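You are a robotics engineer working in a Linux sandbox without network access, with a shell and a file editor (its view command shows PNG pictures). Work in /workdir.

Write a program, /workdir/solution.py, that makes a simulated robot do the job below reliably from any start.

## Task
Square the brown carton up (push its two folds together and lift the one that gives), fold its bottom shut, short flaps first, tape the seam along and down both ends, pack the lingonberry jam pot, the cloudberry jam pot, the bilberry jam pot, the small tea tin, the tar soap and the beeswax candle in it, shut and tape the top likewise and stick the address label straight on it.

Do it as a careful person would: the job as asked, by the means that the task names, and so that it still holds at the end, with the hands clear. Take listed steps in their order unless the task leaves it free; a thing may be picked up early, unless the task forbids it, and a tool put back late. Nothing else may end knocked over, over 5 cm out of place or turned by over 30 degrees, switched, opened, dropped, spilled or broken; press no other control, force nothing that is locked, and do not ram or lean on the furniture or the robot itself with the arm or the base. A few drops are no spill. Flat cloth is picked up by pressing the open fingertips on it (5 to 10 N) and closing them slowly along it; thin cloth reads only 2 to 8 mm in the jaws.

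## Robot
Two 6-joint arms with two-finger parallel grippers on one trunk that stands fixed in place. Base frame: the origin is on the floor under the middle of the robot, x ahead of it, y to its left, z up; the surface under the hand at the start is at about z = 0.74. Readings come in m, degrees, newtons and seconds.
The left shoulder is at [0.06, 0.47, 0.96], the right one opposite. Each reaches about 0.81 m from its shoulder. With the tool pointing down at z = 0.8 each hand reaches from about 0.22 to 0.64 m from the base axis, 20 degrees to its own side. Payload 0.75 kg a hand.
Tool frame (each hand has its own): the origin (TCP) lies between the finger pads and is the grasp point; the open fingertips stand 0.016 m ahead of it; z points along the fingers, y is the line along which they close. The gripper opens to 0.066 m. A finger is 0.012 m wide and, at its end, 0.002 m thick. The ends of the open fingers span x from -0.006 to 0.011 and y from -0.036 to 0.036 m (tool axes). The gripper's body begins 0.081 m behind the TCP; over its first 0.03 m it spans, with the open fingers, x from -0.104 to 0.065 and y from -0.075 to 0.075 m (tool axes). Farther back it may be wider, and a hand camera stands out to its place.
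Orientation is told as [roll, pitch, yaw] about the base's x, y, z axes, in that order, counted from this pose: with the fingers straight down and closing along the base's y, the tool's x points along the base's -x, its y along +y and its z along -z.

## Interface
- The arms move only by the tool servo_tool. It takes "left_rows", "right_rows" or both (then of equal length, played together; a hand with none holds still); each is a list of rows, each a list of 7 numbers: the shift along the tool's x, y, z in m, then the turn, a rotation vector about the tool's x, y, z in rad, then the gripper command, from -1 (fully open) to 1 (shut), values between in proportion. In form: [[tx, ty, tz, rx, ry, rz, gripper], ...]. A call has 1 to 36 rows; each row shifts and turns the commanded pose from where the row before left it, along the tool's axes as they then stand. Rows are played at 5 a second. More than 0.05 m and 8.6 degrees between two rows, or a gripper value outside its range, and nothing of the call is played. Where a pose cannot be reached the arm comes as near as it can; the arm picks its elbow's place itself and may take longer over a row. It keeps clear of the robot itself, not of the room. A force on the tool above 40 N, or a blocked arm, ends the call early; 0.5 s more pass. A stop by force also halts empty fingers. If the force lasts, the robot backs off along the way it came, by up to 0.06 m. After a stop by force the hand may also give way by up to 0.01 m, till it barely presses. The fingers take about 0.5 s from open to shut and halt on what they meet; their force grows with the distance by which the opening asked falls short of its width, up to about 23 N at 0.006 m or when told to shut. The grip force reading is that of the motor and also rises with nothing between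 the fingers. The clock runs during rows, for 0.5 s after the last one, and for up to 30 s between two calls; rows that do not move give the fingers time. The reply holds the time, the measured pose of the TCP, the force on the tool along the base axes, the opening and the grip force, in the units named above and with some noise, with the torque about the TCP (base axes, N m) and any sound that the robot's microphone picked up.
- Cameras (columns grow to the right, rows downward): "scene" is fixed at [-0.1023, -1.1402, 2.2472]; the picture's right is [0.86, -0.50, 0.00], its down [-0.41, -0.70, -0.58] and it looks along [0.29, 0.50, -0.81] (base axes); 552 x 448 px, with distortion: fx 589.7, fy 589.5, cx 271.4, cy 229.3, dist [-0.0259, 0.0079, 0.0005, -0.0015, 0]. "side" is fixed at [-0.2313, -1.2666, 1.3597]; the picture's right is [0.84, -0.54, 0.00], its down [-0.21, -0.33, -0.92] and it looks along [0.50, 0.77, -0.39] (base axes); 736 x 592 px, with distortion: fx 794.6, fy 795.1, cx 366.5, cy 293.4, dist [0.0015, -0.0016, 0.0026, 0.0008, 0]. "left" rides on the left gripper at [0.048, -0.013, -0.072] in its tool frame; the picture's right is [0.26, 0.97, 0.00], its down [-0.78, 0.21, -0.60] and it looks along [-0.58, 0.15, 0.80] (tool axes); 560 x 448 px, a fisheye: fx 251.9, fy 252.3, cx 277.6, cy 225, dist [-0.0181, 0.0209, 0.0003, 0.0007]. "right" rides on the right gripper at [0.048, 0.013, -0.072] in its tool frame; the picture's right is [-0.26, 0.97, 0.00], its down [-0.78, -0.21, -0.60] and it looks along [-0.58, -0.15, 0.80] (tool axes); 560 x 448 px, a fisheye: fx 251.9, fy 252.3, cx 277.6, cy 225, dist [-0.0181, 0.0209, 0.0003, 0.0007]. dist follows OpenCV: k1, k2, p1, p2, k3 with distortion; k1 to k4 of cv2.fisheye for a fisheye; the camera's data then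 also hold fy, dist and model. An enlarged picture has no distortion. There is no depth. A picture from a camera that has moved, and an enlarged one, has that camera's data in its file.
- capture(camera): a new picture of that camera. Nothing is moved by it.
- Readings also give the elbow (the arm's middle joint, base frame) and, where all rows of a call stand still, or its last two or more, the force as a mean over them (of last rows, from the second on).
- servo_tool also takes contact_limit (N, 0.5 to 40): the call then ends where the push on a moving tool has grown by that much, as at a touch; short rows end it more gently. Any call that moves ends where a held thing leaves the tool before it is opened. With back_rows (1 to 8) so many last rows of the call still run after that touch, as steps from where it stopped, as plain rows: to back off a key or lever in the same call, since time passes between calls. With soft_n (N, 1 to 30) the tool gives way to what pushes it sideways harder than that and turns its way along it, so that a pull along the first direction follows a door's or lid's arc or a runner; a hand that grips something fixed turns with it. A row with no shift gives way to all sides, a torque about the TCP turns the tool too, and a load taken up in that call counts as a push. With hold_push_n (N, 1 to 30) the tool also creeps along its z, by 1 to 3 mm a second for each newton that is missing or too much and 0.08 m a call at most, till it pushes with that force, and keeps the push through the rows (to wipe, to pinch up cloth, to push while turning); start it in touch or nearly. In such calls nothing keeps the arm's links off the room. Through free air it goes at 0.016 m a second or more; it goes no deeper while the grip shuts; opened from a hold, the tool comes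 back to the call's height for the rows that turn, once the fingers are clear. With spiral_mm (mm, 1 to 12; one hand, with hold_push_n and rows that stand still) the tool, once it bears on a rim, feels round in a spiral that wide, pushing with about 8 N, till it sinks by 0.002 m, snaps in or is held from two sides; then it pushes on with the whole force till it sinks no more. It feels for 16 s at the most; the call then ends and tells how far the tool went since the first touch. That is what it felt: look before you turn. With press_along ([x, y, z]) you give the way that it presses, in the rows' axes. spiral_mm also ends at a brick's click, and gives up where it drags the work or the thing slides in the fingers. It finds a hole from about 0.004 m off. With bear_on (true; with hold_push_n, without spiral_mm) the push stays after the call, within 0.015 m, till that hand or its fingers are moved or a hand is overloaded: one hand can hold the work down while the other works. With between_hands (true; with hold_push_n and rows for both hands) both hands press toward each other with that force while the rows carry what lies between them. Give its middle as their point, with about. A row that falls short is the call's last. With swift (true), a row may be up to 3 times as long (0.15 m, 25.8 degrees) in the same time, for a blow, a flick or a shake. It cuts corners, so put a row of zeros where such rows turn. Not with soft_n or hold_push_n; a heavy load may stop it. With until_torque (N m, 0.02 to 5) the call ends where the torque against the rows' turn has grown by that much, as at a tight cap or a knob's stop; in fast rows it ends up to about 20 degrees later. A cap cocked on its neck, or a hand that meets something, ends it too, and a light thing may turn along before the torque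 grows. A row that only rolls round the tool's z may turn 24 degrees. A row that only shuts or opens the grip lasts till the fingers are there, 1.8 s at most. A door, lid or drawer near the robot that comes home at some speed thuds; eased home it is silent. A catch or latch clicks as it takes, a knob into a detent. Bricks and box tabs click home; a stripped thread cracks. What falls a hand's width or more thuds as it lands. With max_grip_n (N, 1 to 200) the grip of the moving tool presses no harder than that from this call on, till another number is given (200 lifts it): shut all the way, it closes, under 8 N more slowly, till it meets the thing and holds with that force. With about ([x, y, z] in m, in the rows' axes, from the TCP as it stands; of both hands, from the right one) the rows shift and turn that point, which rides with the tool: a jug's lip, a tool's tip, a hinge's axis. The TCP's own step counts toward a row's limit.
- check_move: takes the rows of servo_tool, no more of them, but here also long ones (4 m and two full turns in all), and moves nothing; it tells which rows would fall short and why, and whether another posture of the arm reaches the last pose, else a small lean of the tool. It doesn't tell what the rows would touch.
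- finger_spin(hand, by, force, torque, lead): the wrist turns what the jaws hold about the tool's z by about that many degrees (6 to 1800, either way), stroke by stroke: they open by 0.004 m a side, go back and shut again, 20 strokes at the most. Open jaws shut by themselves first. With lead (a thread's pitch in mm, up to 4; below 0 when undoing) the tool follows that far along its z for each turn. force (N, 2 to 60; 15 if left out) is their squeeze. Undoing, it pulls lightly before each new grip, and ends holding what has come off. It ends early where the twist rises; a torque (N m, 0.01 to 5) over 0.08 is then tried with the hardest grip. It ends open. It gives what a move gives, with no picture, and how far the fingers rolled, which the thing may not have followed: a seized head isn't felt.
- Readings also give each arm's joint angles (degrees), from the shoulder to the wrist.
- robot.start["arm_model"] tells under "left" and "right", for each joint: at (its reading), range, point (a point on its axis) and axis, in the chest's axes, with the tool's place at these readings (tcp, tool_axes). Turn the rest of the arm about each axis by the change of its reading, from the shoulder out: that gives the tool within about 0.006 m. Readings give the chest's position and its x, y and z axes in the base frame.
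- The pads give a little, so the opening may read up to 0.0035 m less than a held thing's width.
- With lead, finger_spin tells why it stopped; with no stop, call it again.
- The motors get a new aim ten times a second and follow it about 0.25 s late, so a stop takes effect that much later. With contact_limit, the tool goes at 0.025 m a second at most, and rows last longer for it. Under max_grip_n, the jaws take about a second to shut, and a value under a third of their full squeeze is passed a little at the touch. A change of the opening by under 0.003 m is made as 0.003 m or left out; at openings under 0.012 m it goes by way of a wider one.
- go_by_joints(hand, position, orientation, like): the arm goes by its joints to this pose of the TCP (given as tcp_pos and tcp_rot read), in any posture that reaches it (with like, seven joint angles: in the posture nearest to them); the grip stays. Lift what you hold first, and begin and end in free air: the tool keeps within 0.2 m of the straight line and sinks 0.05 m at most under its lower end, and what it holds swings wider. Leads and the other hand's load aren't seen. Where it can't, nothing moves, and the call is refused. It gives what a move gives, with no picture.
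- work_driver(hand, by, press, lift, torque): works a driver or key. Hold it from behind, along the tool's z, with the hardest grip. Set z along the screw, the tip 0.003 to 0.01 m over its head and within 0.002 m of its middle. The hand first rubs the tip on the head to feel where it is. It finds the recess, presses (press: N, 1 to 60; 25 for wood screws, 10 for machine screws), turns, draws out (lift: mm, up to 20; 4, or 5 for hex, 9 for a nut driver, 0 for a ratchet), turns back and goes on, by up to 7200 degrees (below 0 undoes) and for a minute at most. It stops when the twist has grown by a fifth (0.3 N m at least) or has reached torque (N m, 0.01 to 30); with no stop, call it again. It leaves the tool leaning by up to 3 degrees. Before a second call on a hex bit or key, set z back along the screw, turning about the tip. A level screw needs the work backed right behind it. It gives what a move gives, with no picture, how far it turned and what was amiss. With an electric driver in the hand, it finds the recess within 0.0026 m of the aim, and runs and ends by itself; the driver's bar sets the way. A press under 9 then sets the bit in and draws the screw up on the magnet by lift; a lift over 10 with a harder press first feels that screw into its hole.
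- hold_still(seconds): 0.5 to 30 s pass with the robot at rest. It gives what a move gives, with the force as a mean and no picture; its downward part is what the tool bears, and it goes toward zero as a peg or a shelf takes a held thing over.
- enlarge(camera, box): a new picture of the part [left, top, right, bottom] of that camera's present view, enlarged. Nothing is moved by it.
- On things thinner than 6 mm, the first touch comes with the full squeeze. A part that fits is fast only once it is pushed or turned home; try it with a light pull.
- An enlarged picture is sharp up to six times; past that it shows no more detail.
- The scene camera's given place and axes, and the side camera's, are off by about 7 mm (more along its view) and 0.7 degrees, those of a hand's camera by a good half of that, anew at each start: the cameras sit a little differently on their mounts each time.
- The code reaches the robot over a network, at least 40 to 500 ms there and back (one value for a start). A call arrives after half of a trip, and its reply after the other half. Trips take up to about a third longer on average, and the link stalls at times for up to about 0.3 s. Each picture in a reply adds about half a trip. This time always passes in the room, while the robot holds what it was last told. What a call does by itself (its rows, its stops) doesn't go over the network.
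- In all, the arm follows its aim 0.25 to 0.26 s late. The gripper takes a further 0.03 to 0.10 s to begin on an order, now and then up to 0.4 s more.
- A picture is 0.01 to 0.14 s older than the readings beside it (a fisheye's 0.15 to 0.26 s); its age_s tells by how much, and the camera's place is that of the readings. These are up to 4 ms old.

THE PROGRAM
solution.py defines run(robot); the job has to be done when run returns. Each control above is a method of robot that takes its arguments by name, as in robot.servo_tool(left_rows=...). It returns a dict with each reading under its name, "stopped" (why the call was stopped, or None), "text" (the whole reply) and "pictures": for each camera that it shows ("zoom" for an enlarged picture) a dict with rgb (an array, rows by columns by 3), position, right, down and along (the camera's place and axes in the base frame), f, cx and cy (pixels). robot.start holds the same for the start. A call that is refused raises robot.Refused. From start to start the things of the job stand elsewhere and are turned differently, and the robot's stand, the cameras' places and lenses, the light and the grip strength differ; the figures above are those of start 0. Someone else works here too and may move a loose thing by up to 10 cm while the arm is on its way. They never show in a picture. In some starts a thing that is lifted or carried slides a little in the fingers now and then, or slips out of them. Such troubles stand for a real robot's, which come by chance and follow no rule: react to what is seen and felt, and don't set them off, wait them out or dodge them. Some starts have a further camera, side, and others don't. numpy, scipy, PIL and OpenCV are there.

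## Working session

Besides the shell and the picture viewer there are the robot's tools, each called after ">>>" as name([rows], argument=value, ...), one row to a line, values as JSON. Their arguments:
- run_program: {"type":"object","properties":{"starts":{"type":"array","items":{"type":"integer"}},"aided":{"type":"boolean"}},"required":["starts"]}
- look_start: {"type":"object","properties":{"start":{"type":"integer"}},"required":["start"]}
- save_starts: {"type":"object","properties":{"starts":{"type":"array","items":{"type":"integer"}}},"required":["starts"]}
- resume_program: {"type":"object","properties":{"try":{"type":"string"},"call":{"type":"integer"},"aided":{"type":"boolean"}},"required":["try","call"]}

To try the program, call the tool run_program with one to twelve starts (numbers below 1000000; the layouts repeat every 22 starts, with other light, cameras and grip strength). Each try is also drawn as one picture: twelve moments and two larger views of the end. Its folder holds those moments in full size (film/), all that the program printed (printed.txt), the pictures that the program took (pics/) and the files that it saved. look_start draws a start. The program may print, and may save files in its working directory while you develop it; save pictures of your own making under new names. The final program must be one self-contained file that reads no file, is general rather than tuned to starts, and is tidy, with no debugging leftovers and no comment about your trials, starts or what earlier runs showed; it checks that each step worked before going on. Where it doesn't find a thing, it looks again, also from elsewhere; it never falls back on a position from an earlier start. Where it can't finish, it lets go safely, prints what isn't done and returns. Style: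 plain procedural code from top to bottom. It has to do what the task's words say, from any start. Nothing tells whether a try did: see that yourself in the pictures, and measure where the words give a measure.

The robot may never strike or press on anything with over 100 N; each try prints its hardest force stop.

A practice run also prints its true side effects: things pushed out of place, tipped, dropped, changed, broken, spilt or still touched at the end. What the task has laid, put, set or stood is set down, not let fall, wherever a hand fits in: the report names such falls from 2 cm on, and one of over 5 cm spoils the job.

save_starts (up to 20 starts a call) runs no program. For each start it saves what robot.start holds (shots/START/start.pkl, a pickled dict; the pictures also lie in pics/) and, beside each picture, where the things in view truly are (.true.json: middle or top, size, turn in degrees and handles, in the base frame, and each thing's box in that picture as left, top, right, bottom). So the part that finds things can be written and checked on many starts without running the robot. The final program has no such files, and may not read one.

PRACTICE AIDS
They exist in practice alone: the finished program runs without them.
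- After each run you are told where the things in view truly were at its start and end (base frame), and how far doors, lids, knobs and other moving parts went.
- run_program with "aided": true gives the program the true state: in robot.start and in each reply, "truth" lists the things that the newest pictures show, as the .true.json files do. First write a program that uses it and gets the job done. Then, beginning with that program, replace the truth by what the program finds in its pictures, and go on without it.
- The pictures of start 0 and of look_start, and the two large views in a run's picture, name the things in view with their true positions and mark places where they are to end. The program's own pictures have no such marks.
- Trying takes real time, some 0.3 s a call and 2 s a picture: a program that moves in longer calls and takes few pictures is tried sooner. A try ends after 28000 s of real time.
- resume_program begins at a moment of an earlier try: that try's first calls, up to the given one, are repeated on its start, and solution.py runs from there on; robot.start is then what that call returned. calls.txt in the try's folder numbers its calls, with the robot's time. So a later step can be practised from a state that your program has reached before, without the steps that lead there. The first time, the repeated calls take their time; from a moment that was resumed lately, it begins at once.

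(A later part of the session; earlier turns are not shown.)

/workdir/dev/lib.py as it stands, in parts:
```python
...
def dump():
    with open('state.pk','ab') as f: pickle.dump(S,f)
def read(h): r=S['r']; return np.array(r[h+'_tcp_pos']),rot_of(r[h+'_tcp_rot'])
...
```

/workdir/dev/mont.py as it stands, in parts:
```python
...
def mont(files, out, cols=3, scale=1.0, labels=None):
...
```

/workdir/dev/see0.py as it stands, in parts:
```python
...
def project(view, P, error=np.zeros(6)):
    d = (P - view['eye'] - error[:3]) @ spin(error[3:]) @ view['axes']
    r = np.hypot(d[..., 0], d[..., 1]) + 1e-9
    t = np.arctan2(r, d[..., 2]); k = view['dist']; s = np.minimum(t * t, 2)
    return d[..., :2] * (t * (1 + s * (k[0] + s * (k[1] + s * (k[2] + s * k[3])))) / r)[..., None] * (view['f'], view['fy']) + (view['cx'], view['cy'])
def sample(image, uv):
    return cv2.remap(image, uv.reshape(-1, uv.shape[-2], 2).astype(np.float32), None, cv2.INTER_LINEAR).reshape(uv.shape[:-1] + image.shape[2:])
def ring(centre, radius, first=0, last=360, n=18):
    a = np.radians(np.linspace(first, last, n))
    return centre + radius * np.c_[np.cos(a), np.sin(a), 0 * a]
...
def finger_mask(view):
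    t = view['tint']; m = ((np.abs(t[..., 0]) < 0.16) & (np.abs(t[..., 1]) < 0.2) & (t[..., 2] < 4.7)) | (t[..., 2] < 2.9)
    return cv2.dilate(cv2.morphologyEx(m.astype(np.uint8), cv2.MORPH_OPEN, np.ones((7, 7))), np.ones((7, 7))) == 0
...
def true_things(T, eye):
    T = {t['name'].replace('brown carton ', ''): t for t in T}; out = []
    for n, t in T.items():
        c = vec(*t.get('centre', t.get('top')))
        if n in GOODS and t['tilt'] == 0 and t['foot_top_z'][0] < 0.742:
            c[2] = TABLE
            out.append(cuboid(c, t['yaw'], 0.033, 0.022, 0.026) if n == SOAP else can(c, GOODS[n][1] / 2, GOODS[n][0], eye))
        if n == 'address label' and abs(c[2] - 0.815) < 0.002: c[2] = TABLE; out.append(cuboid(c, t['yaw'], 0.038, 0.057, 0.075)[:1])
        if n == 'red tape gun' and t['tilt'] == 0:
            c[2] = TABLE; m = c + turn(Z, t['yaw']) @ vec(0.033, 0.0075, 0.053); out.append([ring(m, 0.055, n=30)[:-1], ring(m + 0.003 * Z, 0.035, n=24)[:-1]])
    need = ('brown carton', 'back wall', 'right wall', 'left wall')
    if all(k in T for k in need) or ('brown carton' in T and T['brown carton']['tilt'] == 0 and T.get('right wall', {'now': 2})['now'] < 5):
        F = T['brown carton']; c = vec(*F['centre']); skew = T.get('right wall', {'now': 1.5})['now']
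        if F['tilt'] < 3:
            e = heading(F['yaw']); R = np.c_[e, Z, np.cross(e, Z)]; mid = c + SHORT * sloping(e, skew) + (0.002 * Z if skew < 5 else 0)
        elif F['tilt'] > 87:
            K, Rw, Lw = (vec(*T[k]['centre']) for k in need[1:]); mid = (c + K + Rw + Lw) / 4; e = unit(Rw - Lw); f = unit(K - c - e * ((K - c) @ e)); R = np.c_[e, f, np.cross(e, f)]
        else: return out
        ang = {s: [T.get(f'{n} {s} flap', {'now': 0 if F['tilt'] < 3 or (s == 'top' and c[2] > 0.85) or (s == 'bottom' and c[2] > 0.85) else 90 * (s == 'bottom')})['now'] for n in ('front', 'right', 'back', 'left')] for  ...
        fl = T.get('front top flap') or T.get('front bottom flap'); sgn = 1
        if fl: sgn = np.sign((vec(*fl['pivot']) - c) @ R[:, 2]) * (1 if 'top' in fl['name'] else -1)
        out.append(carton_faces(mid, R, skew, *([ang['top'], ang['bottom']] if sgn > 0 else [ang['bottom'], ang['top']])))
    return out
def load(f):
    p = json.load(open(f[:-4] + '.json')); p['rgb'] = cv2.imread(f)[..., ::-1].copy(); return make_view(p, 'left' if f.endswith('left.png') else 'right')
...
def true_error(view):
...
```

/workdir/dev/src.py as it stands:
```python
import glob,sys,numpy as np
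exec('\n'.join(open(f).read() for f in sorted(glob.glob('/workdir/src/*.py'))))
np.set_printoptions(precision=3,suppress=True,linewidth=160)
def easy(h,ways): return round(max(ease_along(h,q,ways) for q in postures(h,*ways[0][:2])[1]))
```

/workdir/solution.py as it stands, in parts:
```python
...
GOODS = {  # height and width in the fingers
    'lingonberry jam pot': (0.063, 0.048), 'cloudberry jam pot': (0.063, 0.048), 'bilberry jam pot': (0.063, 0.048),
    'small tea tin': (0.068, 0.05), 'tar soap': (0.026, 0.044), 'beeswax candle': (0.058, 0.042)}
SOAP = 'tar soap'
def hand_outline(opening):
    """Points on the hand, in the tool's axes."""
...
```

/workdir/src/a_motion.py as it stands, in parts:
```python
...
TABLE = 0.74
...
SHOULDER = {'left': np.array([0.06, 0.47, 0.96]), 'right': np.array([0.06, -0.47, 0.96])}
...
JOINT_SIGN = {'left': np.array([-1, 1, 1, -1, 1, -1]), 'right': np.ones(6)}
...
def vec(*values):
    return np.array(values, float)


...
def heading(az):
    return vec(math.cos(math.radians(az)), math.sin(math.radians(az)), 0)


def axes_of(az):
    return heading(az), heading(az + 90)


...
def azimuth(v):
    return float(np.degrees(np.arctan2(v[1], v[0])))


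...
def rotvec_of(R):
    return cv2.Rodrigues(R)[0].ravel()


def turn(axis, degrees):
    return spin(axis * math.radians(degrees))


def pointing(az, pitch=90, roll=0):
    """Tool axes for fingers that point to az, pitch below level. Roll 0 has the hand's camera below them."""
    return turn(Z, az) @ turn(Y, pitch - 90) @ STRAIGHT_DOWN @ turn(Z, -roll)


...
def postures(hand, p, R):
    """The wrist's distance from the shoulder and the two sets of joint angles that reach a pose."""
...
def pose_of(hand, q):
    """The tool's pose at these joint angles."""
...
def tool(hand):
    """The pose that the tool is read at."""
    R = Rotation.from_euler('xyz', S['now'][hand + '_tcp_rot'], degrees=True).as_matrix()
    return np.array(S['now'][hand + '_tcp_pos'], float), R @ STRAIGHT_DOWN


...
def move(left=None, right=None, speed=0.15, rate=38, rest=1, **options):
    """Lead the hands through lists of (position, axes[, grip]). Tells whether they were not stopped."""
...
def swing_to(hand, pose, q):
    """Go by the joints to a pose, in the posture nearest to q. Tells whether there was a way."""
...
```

View /workdir/v/a.png

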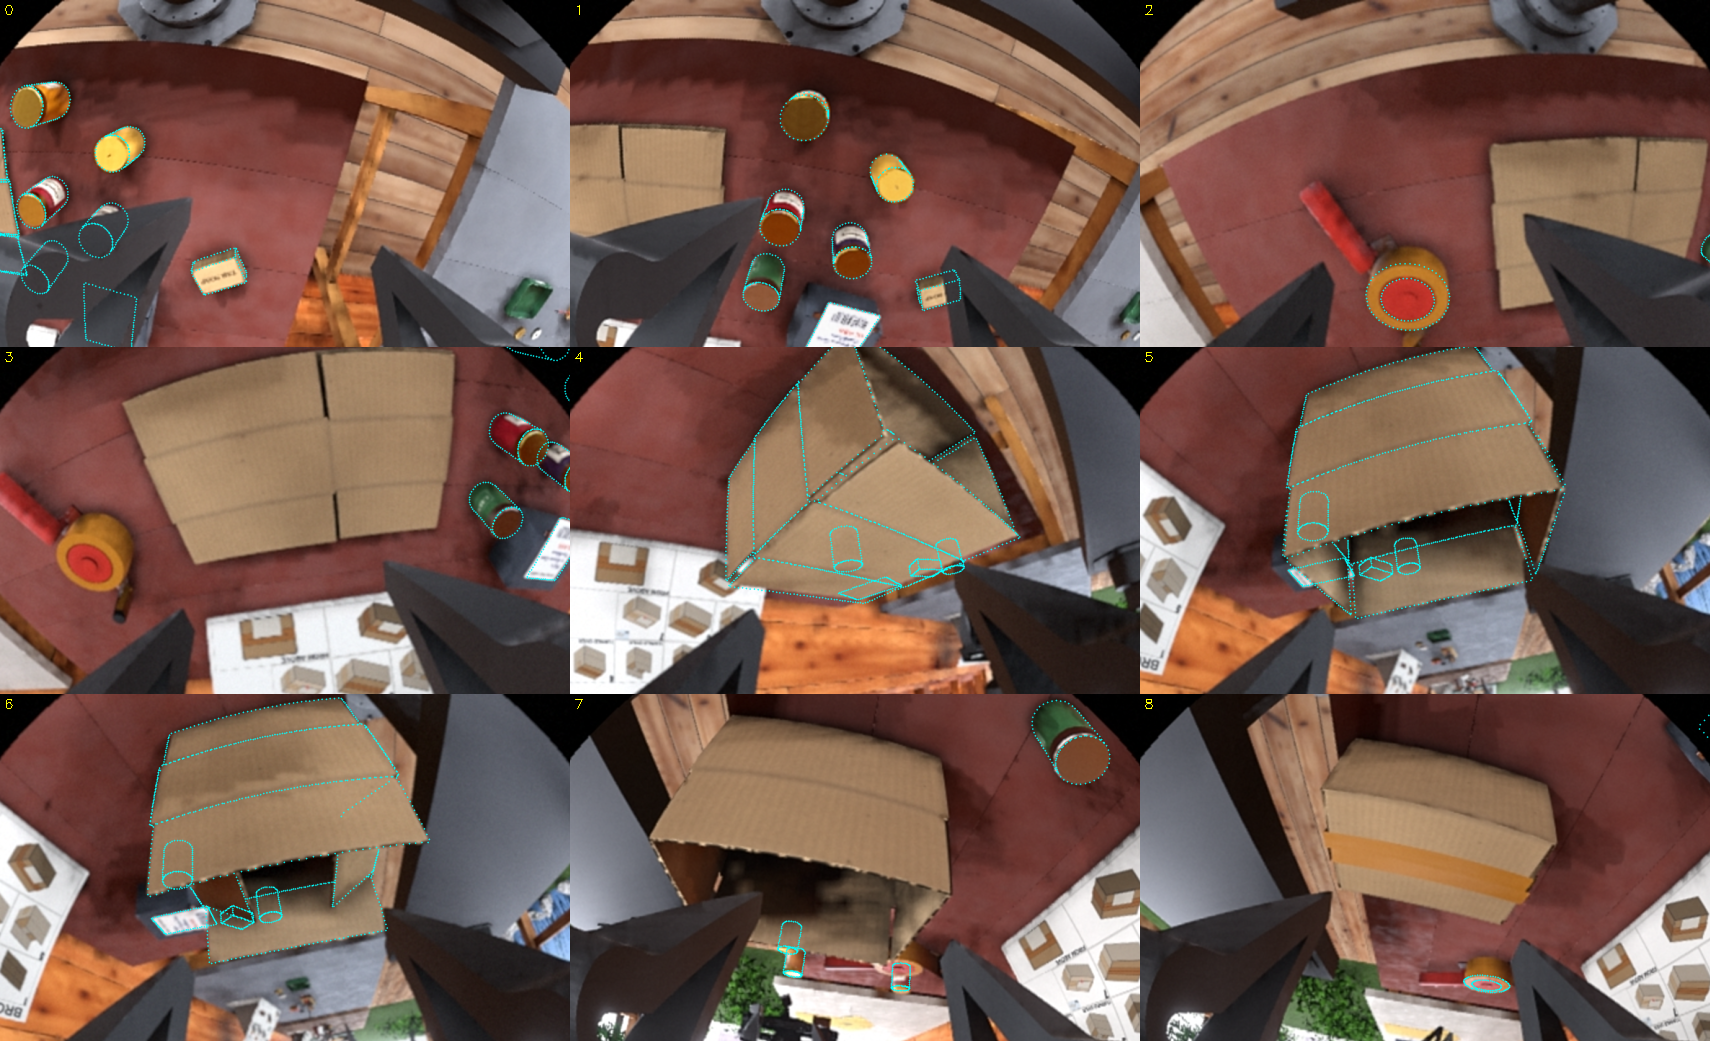

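```bash
cd /workdir; sed -i 's/ring(m + 0.003 \* Z, 0.035, n=24)/ring(m + 0.002 * Z, 0.038, n=24)/' dev/see0.py; cat >> dev/see0.py <<'E'
import os, re
def merged_truth(f):
    d = os.path.dirname(f); n = int(os.path.basename(f).split('_')[0][1:]); T = {}
    js = sorted((int(os.path.basename(g).split('_')[0][1:]), g) for g in glob.glob(d + '/p[0-9]*.json'))
    for k, g in js:
        if ('survey' in f and 'survey' in g) or (n <= k <= n + 6 and 'pack' not in f and 'clear' not in f and 'tape_seam' not in f) or k == n:
            for t in json.load(open(g))['truth'] or []: T.setdefault(t['name'], t)
    if 'survey' in f or 'place_carton' in f: T = {k: t for k, t in T.items() if 'flap' not in k}
    return list(T.values())
E
cat > dev/cal.py <<'E'
exec(open('/workdir/dev/see0.py').read())
out=[]
for R in sys.argv[2:]:
    for f in sorted(glob.glob(f'/workdir/runs/{R}/p*_left.png')+glob.glob(f'/workdir/runs/{R}/p*_right.png')):
        if any(k in f for k in('pack','tape_seam','clear')): continue
        v=load(f); v['truth']=merged_truth(f); h=v['hand']
        if v['now'][h+'_finger_gap']<0.06: continue
        r=true_error(v)
        if r is None or r[2]<100: continue
        out.append(dict(run=R,f=f,hand=h,q=np.delete(v['now'][h+'_joint angles'],2)*JOINT_SIGN[h],eye=v['eye'],axes=v['axes'],e=r[0],C=r[1],n=r[2],res=r[3]))
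pickle.dump(out,open(sys.argv[1],'wb')); print(len(out))
E
python3 dev/cal.py /tmp/c1.pk 085_start14 085_start1 085_start8 085_start20 & python3 dev/cal.py /tmp/c2.pk 084_start9 084_start11 084_start13 084_start14 083_start9 083_start11 083_start13; wait
python3 - <<'E'
import pickle,numpy as np
np.set_printoptions(precision=1,suppress=True,linewidth=160)
D=pickle.load(open('/tmp/c1.pk','rb'))
for d in D:
    if d['run']=='085_start8' and d['hand']=='right': print(d['f'][-28:],d['q'].round(),(d['e'][:3]*1000).round(),np.degrees(d['e'][3:]),int(d['n']),round(d['res'],1))
E
```

```text
106
189
start8/p008_survey_right.png [-50.  15.  73.  -0.  93. -50.] [ 10. -11.  -6.] [ 2.3 -2.4 -1.2] 166 0.7
start8/p010_survey_right.png [-27.  -3.  99.   8.  70. -29.] [  9. -13.   7.] [ 3.5 -0.7 -1.9] 203 0.9
start8/p012_survey_right.png [ -6. -14. 108.   0.  87.  -6.] [19. -5.  9.] [ 3.9  0.2 -1.6] 386 1.0
start8/p014_survey_right.png [ 34.   0.  94. -10.  72.  36.] [7. 6. 5.] [ 3.3  2.2 -1.8] 421 1.0
start8/p016_survey_right.png [47. 10. 80. -0. 91. 47.] [11.  4.  4.] [ 2.9  2.6 -1.4] 333 0.9
/p087_place_carton_right.png [ 6. 11. 84.  0. 87.  6.] [5. 1. 1.] [ 3.6 -0.2 -2.1] 167 0.9
/p100_place_carton_right.png [32. 16. 77. -0. 89. 33.] [ 1. -6.  4.] [ 3.8  0.6 -1.9] 165 0.9
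/p114_place_carton_right.png [36. 10. 85. -0. 86. 36.] [-0. -1.  4.] [ 3.9  0.2 -2. ] 178 1.0
/p129_place_carton_right.png [36.  5. 92. -0. 85. 36.] [-4.  3.  2.] [ 3.4  0.4 -1.9] 180 0.9
/p147_place_carton_right.png [34.  6. 90. -0. 86. 33.] [-1. -1.  3.] [ 3.7  0.5 -1.7] 191 0.9
085_start8/p215_sq_right.png [ 30. -38. 142.  25.  36. -37.] [4. 1. 4.] [ 3.3  1.6 -2.1] 239 0.8
085_start8/p231_st_right.png [ 14. -11. 103.  36.  78. -75.] [-7. -6. -1.] [ 4.8 -0.3 -2.4] 213 0.9
085_start8/p247_st_right.png [ 15. -11. 103.  36.  78. -74.] [-1. -5. -0.] [ 4.5  0.7 -2.4] 221 0.7
t8/p257_shut_flaps_right.png [ 16. -12. 103.  35.  76. -72.] [-0. -4.  1.] [ 4.1  1.  -2.2] 224 0.7
t8/p268_shut_flaps_right.png [ 16. -11. 103.  35.  76. -72.] [ 0.  3. -4.] [ 4.1  0.7 -3. ] 171 0.9
5_start8/p500_flip_right.png [  14.  -17.  108. -144.  -76.  108.] [-8. -3.  1.] [ 3.6  3.  -0.5] 192 0.9
5_start8/p532_flip_right.png [  -4.  -12.  118. -141.  -78.   82.] [-8. -2.  1.] [ 4.9  2.  -1.3] 252 0.8
_start8/p548_rebox_right.png [ -12.   -7.  112.   37.   85. -106.] [ 5. -1. -2.] [ 3.3 -0.6 -2.6] 253 0.9
_start8/p709_splay_right.png [ -10.   -5.  110.   37.   85. -107.] [-1. -5. -1.] [ 3.4 -0.5 -3.2] 185 0.8
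_start8/p725_rebox_right.png [ 15.  -9. 115.  39.  67. -84.] [-2. -3.  1.] [ 3.7  0.6 -3.4] 201 0.8
_start8/p741_rebox_right.png [ 15. -10. 115.  39.  67. -84.] [ 2. -5.  1.] [ 3.9  1.1 -2.7] 205 0.8
t8/p751_shut_flaps_right.png [ 14.  -9. 115.  39.  67. -84.] [-1. -4.  1.] [ 3.6  0.5 -3.1] 215 0.8
t8/p761_shut_flaps_right.png [ 15.  -7. 113.  38.  67. -83.] [-4. -3.  1.] [ 3.6  0.4 -3.4] 172 0.9
85_start8/p909_lab_right.png [  13.   -8.  114. -141.  -67.   96.] [-5.  1.  2.] [ 3.3  2.7 -1.1] 194 0.7
85_start8/p961_lab_right.png [ 13.  -9. 114.  38.  67. -84.] [-0.  1.  3.] [ 2.9  0.5 -3. ] 170 0.7
```

```bash
cd /workdir; cat > dev/cal2.py <<'E'
exec(open('/workdir/dev/see0.py').read())
np.set_printoptions(precision=1,suppress=True,linewidth=170)
D=pickle.load(open('/tmp/c1.pk','rb'))+pickle.load(open('/tmp/c2.pk','rb'))
def design(d):
    h,q,eye=d['hand'],d['q'],d['eye']; p,R=pose_of(h,q); cam=R.T@(eye-p); cols=[]; tq=[]
    for k in range(6):
        dq=np.eye(6)[k]*0.01; p1,R1=pose_of(h,q+dq); cols.append(np.r_[p1+R1@cam-eye,rotvec_of(R1@R.T)]/0.01)
    cols+=[np.r_[0,0,0,R[:,k]*math.radians(1)] for k in range(3)]+[np.r_[R[:,k]*0.001,0,0,0] for k in range(3)]
    cols+=[np.r_[np.eye(3)[k]*0.001,0,0,0] for k in range(3)]+[np.r_[np.cross(a,eye-SHOULDER[h]),a]*math.radians(1) for a in (X,Y)]
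    A=np.array(cols).T
    # gravity: dz of the hand's mass per joint
    hm=lambda q:(lambda p,R:(p-0.12*R[:,2])[2])(*pose_of(h,q))
    G=np.array([A[:,k]*(hm(q+np.eye(6)[k]*0.01)-hm(q))/math.radians(0.01) for k in (1,2,3,4)]).T
    return A,G
groups=sorted({(d['run'].split('_')[1],d['hand']) for d in D})
sig=np.r_[[2]*6,[0.6]*3,[4]*3,[3]*3,[0.4]*2]; K=len(sig); N=len(groups)*K+4+6
for d in D:
    A,G=design(d); J=np.zeros((6,N)); g=groups.index((d['run'].split('_')[1],d['hand'])); J[:,g*K:g*K+K]=A; J[:,-10:-6]=G
    d['J']=J; d['w']=1
floor=np.diag(np.r_[[0.002]*3,np.radians([0.4]*3)]**2)
for it in range(6):
    H=np.diag(1/np.r_[np.tile(sig,len(groups)),[20]*4,[1]*6]**2); b=np.zeros(N)
    for d in D: W=np.linalg.inv(d['C']+floor)*d['w']; H+=d['J'].T@W@d['J']; b+=d['J'].T@W@d['e']
    x=np.linalg.solve(H,b)
    for d in D: d['r']=d['e']-d['J']@x; d['m']=d['r']@np.linalg.inv(d['C']+floor)@d['r']; d['w']=1/(1+d['m']/12)
for g,n in enumerate(groups): print(n,x[g*K:g*K+6],x[g*K+6:g*K+9],x[g*K+9:g*K+12],x[g*K+12:g*K+K])
print('gravity',x[-10:-6]); T=x[:len(groups)*K].reshape(-1,K); print('mean',T.mean(0)); print('std',T.std(0))
r=np.array([d['r'] for d in D]); e=np.array([d['e'] for d in D]); good=np.array([np.sqrt(np.diag(d['C']))[:3].max()<0.003 for d in D])
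mad=lambda a:1.48*np.median(np.abs(a),0)*[1e3,1e3,1e3,57.3,57.3,57.3]
print('raw',mad(e[good]),'res',mad(r[good]),good.sum(),'outliers',sum(d['m']>25 for d in D),len(D))
E
python3 dev/cal2.py
```

```text
('start1', 'left') [ 0.1  0.5 -0.4 -0.6 -1.1  2.2] [ 0.2 -0.1  0.2] [-0.8  2.   0. ] [-0.2  1.1 -0.6  0.1 -0. ]
('start1', 'right') [ 1.3  2.2 -2.2 -3.8 -1.3  3. ] [ 0.2 -0.2  0.3] [ 0.6  0.2 -1.2] [-2.6 -1.7  0.4  0.2  0.2]
('start11', 'left') [-0.1  1.7 -0.4  2.4  1.9  0.2] [-0.4 -0.4  0.1] [-4.  -1.7 -4.4] [ 0.  -2.1  1.   0.2 -0. ]
('start11', 'right') [-0.4  0.3 -0.6 -0.2  2.   0.3] [ 0.4 -0.2  0. ] [-0.7 -0.4  0.7] [ 6.8  0.7 -1.3  0.5  0.9]
('start13', 'left') [-0.2  1.  -0.6  0.9  0.2 -1.1] [-0.7 -0.3 -0.1] [ 3.7 -0.7 -4.3] [ 1.1 -0.   1.  -0.   0.1]
('start13', 'right') [ 0.5  1.4 -0.5 -1.9 -0.2 -1.2] [ 0.3 -0.8 -0.1] [1.8 2.5 0.6] [ 0.6 -0.5  0.9  0.3 -0. ]
('start14', 'left') [-0.5  1.8 -1.5  3.   2.8  1.2] [-0.2 -0.7  0.2] [ 2.6 -2.9 -3.9] [ 2.1 -0.4  1.2  0.1  0.4]
('start14', 'right') [ 0.7  0.5  0.1 -0.7  0.6 -3.4] [ 0.1  0.  -0.3] [ 3.6 -0.1  2.6] [ 6.1 -2.1 -0.7  0.6  0.4]
('start20', 'left') [ 1.2  0.3 -0.1 -3.2 -1.5  0.1] [-1.  -0.2  0.1] [ 4.3 -3.6 -3.1] [-2.   1.5 -0.2 -0.1  0.1]
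('start20', 'right') [-0.7 -0.9  1.1 -0.4 -3.3  1.3] [0.4 0.3 0. ] [ 4.3  6.2 -7.7] [-5.8  1.9  4.   0.   0.2]
('start8', 'left') [ 0.5  0.9 -0.1 -1.2  0.5  2.2] [-0.1 -0.6  0.3] [ 0.7 -4.2 -1.1] [-1.   1.1 -0.8  0.1  0. ]
('start8', 'right') [-1.1  0.8  0.2  3.2 -1.5  0.5] [-0.  -0.5 -0. ] [-0.1  2.1 -1.3] [-1.6 -2.9  1.7  0.5  0. ]
('start9', 'left') [-0.5  1.3 -0.8  1.4  0.5  0.1] [-0.2 -0.3 -0. ] [ 5.1  0.5 -5.5] [-1.9  0.6  0.1  0.1  0.1]
('start9', 'right') [ 1.7  0.7 -0.  -4.8 -0.8 -2.8] [-0.1  0.  -0.2] [-2.6 -2.4  2.9] [ 1.4 -0.2  2.8  0.5  0.3]
gravity [ 1.  -0.6 -5.5 -6.1]
mean [ 0.2  0.9 -0.4 -0.4 -0.1  0.2 -0.1 -0.3  0.   1.3 -0.2 -1.8  0.2 -0.2  0.7  0.2  0.2]
std [0.8 0.8 0.8 2.4 1.6 1.8 0.4 0.3 0.2 2.7 2.7 3.  3.2 1.4 1.4 0.2 0.2]
raw [6.8 6.9 7.3 2.2 1.7 2.7] res [2.6 2.4 2.5 0.4 0.4 0.3] 191 outliers 15 295
```

```bash
cd /workdir
cat > dev/col.py <<'E'
exec(open('/workdir/dev/see0.py').read())
D=pickle.load(open('/tmp/c1.pk','rb'))+pickle.load(open('/tmp/c2.pk','rb')); C={}; rng=np.random.default_rng(0); tabs={}
for d in D:
    if d['run'].startswith('083') or d['run']=='084_start14' or d['res']>1.1: continue
    v=load(d['f']); T={t['name']:t for t in merged_truth(d['f'])}; e=d['e']; free=finger_mask(v).astype(np.float32); raw=free*0+1
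    def add(k,P,m=free):
        uv=project(v,P,e); ok=(sample(m,uv[None])[0]>0.9)&(uv[:,1]<190); C.setdefault(k,[]).append(sample(v['tint'],uv[None])[0][ok])
    if 'survey' in d['f']:
        P=np.c_[rng.uniform(.31,.62,300),rng.uniform(-.8,.18,300),np.full(300,TABLE)]
        uv=project(v,P,e); t=sample(v['tint'],uv[None])[0]; ok=(t[:,0]>0.3)&(t[:,0]<0.85)&(abs(t[:,1])<0.25); C.setdefault('table',[]).append(t[ok])
        if ok.sum()>30: tabs.setdefault((d['run'],d['hand']),[]).append(np.median(t[ok],0))
        for n in GOODS:
            if n not in T: continue
            c=vec(*T[n]['centre'][:2],TABLE); h,w=GOODS[n]
            add(('gold' if 'pot' in n else n.split()[-1])+' top',ring(c+h*Z,0.013,n=7))
            if n!=SOAP and np.linalg.norm((c-v['eye'])[:2])>0.13:
                a=azimuth(v['eye']-c); add(n.split()[0 if 'pot' in n else -1]+' side',np.concatenate([ring(c+z*Z,w/2,a-50,a+50,4) for z in (.012,.025,.038)]))
        if 'red tape gun' in T:
            t=T['red tape gun']; c=vec(*t['centre'][:2],TABLE); G=turn(Z,t['yaw']); m=c+G@vec(.033,.0075,.053); add('roll',ring(m,.047,n=9)); add('hub',ring(m,.025,n=9)); add('handle',c+np.array([G@vec(x,-.0175,.04) for x in np.linspace(-.14,-.06,6)]))
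        if 'address label' in T:
            t=T['address label']; c=vec(*t['centre']); add('label',ring(c,.033,n=9),raw)
        if 'brown carton' in T:
            t=T['brown carton']; c=vec(*t['centre'])+.075*heading(t['yaw']); add('card flat',ring(c,.09,n=20))
    else:
        fs=true_things(list(T.values()),v['eye'])
        if fs and len(fs[-1])==12: add('card 3d',np.array([q[0]+rng.uniform(.1,.9)*(q[1]-q[0])+rng.uniform(.1,.9)*(q[3]-q[0]) for q in fs[-1] for _ in range(3)]))
    C.setdefault('finger',[]).append(v['tint'][[300,330,250],[165,375,100]])
np.set_printoptions(precision=2,suppress=True)
for k,t in tabs.items(): print(k,np.median(t,0))
im=np.full((4*330,5*300,3),255,np.uint8)
for n,(k,c) in enumerate(sorted(C.items())):
    c=np.concatenate(c); print('%-18s'%k,len(c),'a',np.percentile(c[:,0],[5,50,95]),'b',np.percentile(c[:,1],[5,50,95]),'L',np.percentile(c[:,2],[5,50,95])); ox,oy=(n%5)*300,(n//5)*330
    for a in (-0.5,0,0.5,1,1.5): cv2.line(im,(ox+int(100+a*110),oy),(ox+int(100+a*110),oy+320),(200,200,200) if a else (0,0,0),1)
    for b in (-0.5,0,0.5,1,1.5): cv2.line(im,(ox,oy+int(230-b*110)),(ox+290,oy+int(230-b*110)),(200,200,200) if b else (0,0,0),1)
    for a,b,L in c[:1500]:
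        col=np.clip(np.exp(L+vec(-a/3-2*b/3,b/3-a/3,2*a/3+b/3))-10,0,200); cv2.circle(im,(ox+int(100+a*110),oy+int(230-b*110)),1,tuple(map(int,col)),-1)
    cv2.putText(im,k,(ox+4,oy+14),0,.5,(0,0,0),1)
cv2.imwrite('v/a.png',im)
E
python3 dev/col.py
```

```text
('085_start14', 'left') [0.56 0.07 4.32]
('085_start14', 'right') [0.53 0.06 4.43]
('085_start1', 'left') [0.49 0.06 4.26]
('085_start1', 'right') [0.56 0.1  4.33]
('085_start8', 'left') [0.53 0.1  4.43]
('085_start8', 'right') [0.55 0.12 4.49]
('085_start20', 'left') [0.56 0.07 4.36]
('085_start20', 'right') [0.55 0.09 4.52]
('084_start9', 'left') [0.56 0.11 4.45]
('084_start9', 'right') [0.55 0.09 4.57]
('084_start11', 'left') [0.57 0.09 4.33]
('084_start11', 'right') [0.57 0.08 4.5 ]
('084_start13', 'left') [0.53 0.07 4.24]
('084_start13', 'right') [0.52 0.09 4.44]
bilberry side      273 a [0.03 0.31 0.7 ] b [-0.66 -0.03  0.21] L [3.51 4.28 5.31]
candle side        340 a [0.24 0.32 0.42] b [0.58 0.82 1.02] L [4.14 4.67 5.04]
candle top         219 a [0.14 0.27 0.31] b [0.74 0.92 1.  ] L [4.86 5.04 5.19]
card 3d            3843 a [0.17 0.23 0.46] b [0.24 0.29 0.52] L [3.87 4.87 5.08]
card flat          638 a [0.16 0.21 0.26] b [0.25 0.28 0.31] L [4.61 4.9  5.1 ]
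cloudberry side    255 a [0.08 0.52 0.65] b [0.07 0.99 1.63] L [4.01 4.51 5.22]
finger             540 a [-0.05  0.09  0.6 ] b [-0.06  0.03  0.62] L [3.69 4.48 5.52]
gold top           476 a [0.31 0.67 0.88] b [0.89 1.15 1.59] L [3.52 3.92 4.58]
handle             136 a [0.85 1.11 1.2 ] b [0.01 0.1  0.15] L [4.33 4.53 4.77]
hub                114 a [0.9  1.21 1.26] b [0.08 0.17 0.23] L [4.38 4.52 4.78]
label              150 a [-0.03  0.01  0.04] b [-0.05 -0.01  0.02] L [4.17 5.44 5.58]
lingonberry side   313 a [0.06 0.79 1.58] b [-0.29  0.02  0.09] L [3.65 4.23 5.39]
roll               109 a [0.37 0.43 0.45] b [0.59 0.95 1.03] L [4.68 4.77 4.93]
soap top           177 a [0.16 0.19 0.23] b [0.29 0.33 0.35] L [4.81 5.1  5.31]
table              5141 a [0.45 0.55 0.63] b [0.04 0.09 0.15] L [3.89 4.45 4.75]
tin side           257 a [-0.51 -0.27  0.15] b [0.24 0.38 0.51] L [3.69 4.18 4.79]
tin top            126 a [0.09 0.51 0.69] b [0.05 0.33 0.65] L [3.74 4.36 4.91]
```

View /workdir/v/a.png

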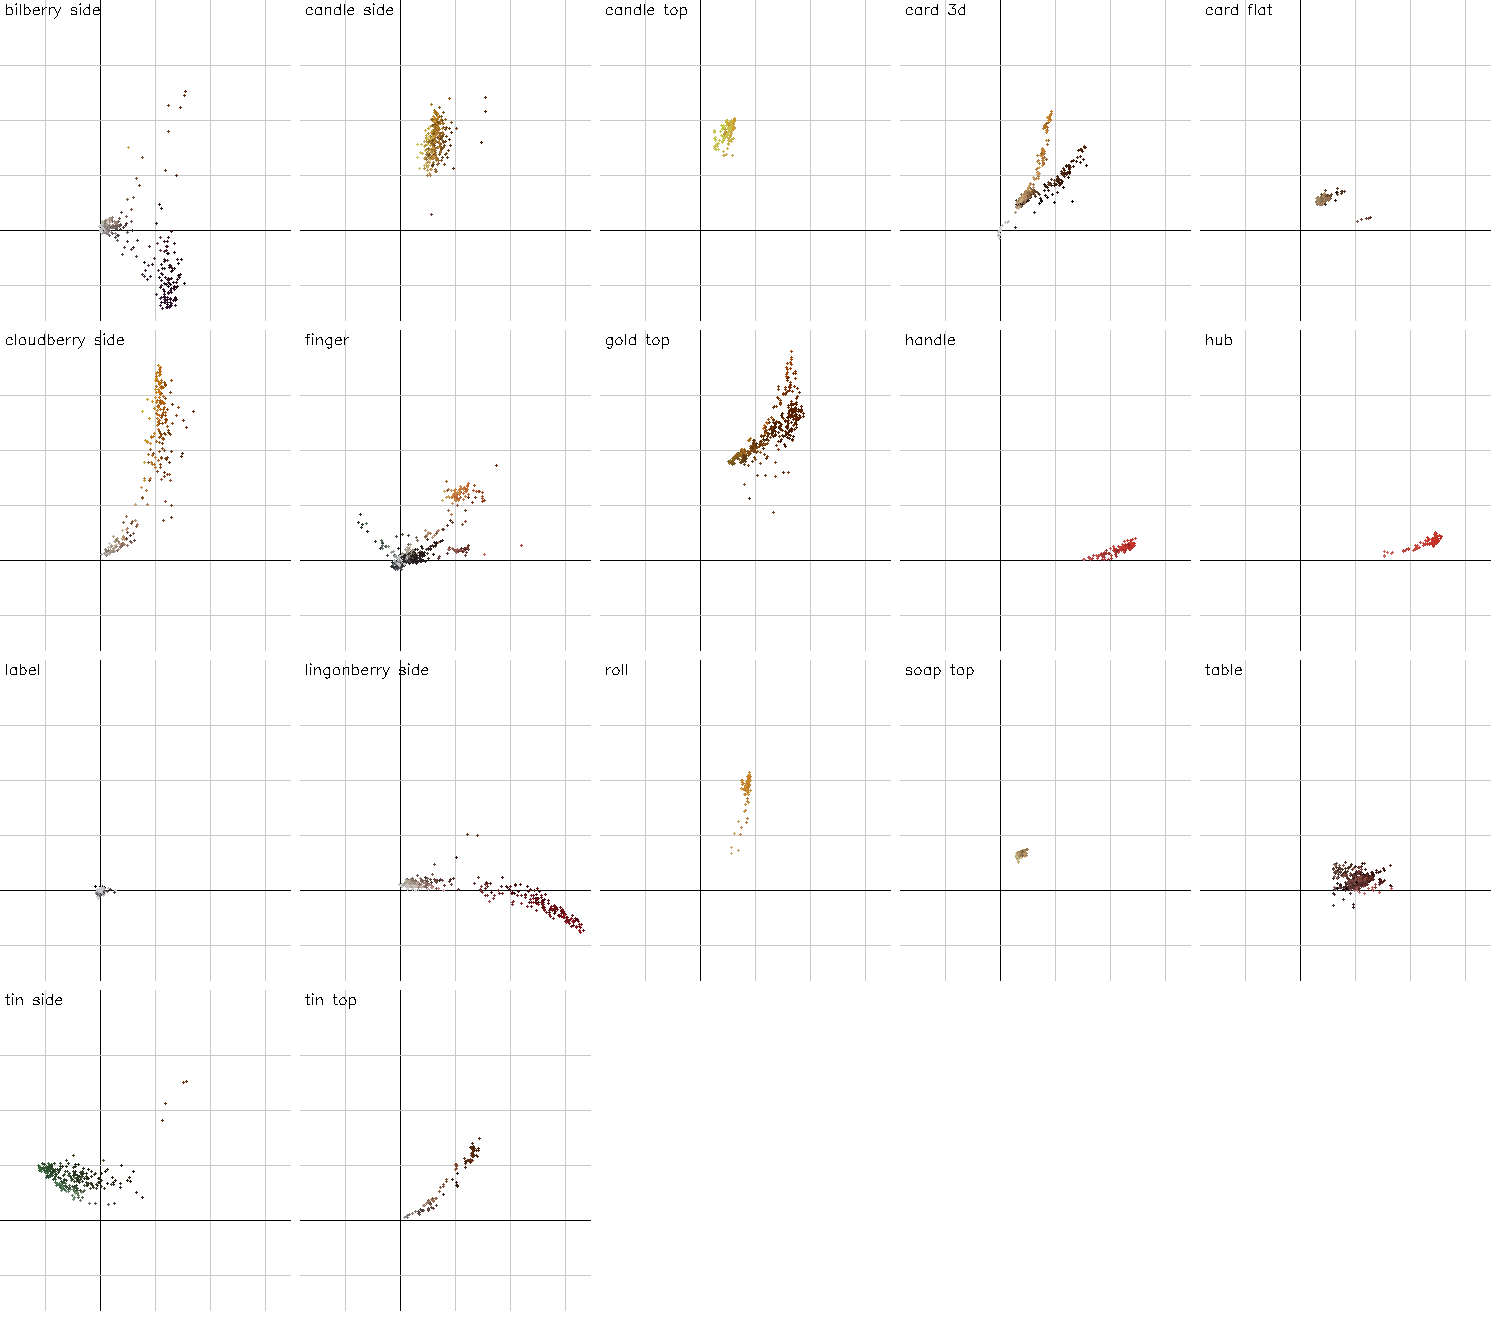

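```bash
cd /workdir; cat >> dev/cal2.py <<'E'
TH={n:x[g*K:g*K+K] for g,n in enumerate(groups)}; pickle.dump((TH,x[-10:-6],{d['f']:d['J']@x for d in D}),open('/workdir/dev/theta.pk','wb'))
for n,t in TH.items():
    h=n[1]; out=[]
    for pose in ((vec(.4,-.2 if h=='right' else .2,.8),pointing(0)),(vec(.4,-.45 if h=='right' else .45,1.0),pointing(0)),(vec(.45,-.11,.92),pointing(-80 if h=='left' else 0,25,180 if h=='left' else 90))):
        q=postures(h,*pose)[1][0]; out.append(((pose_of(h,q+t[:6])[0]-pose_of(h,q)[0])*1000+t[12:15]+np.cross(np.radians(np.r_[t[15:17],0]),pose[0]-SHOULDER[h])*1000).round())
    print(n,*out)
E
python3 dev/cal2.py | tail -14
cat > dev/t9.py <<'E'
exec(open('/workdir/dev/see0.py').read()); sys.path.insert(0,'dev'); from mont import mont
TH,G,E=pickle.load(open('dev/theta.pk','rb')); ims=[]
def top(v,e,c,az,z,w,h,res):
    e1,f1=axes_of(az); a,b=np.meshgrid(np.arange(-w,w,res),np.arange(h,-h,-res)); P=c*(1,1,0)+a[...,None]*e1+b[...,None]*f1+z*Z
    im=sample(v['rgb'],project(v,P,e))[...,::-1].copy()
    for k in np.arange(-0.3,0.31,0.05):
        cv2.line(im,(int((k+w)/res),0),(int((k+w)/res),999),(255,255,0) if abs(k)<1e-6 else (160,160,160),1); cv2.line(im,(0,int((h-k)/res)),(999,int((h-k)/res)),(255,255,0) if abs(k)<1e-6 else (160,160,160),1)
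    return im
for r,p in (('085_start14','p010_survey_right'),('085_start8','p010_survey_right')):
    f=f'/workdir/runs/{r}/{p}.png'; v=load(f); t=[t for t in merged_truth(f) if 'gun' in t['name']][0]
    for z in (.793,.777): ims.append(top(v,E[f],vec(*t['centre']),t['yaw'],z,.18,.12,.0007))
for r,p in (('085_start14','p014_survey_right'),('085_start8','p016_survey_right')):
    f=f'/workdir/runs/{r}/{p}.png'; v=load(f); h=v['hand']; im=v['rgb'][...,::-1].copy(); q=np.delete(v['now'][h+'_joint angles'],2)*JOINT_SIGN[h]; pp,R=pose_of(h,q)
    for u,w in project(v,hand_outline(.066)[:26]@R.T+pp): cv2.circle(im,(int(u),int(w)),2,(0,255,255),-1)
    ims.append(im)
mont(ims,'v/a.png',3,1)
E
python3 dev/t9.py
```

```text
('start1', 'left') [ 3. -2. -3.] [ 6. -1. -1.] [ 5.  1. -4.]
('start1', 'right') [ 8.  7. -7.] [14. -6. -2.] [-4. 25. -1.]
('start11', 'left') [ -3.   8. -11.] [-3.  5. -7.] [ -8.  -2. -23.]
('start11', 'right') [ 4. -3. -4.] [ 4. -3. -5.] [12. -5.  1.]
('start13', 'left') [ 1. -0. -5.] [ 4.  1. -3.] [-1. -2. -8.]
('start13', 'right') [ 1. -0. -6.] [ 5. -4. -5.] [-1.  8. -3.]
('start14', 'left') [ 0.  7. -9.] [ 1.  7. -4.] [-11.  -5. -18.]
('start14', 'right') [-1. -1. -5.] [ 4. -1. -7.] [ 2.  2. -3.]
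('start20', 'left') [ 2. -2. -2.] [ 4. -2. -2.] [15.  8.  2.]
('start20', 'right') [3. 1. 6.] [ 1. -3.  3.] [-6.  3.  0.]
('start8', 'left') [-4.  4. -8.] [-2. -0. -6.] [  2.   4. -10.]
('start8', 'right') [-0.  0. -3.] [ 3.  2. -4.] [ -0. -11. -12.]
('start9', 'left') [-2.  1. -7.] [ 1.  2. -4.] [ -7.  -3. -13.]
('start9', 'right') [ 2.  2. -1.] [ 6. -6. -2.] [-7. 21.  6.]
```

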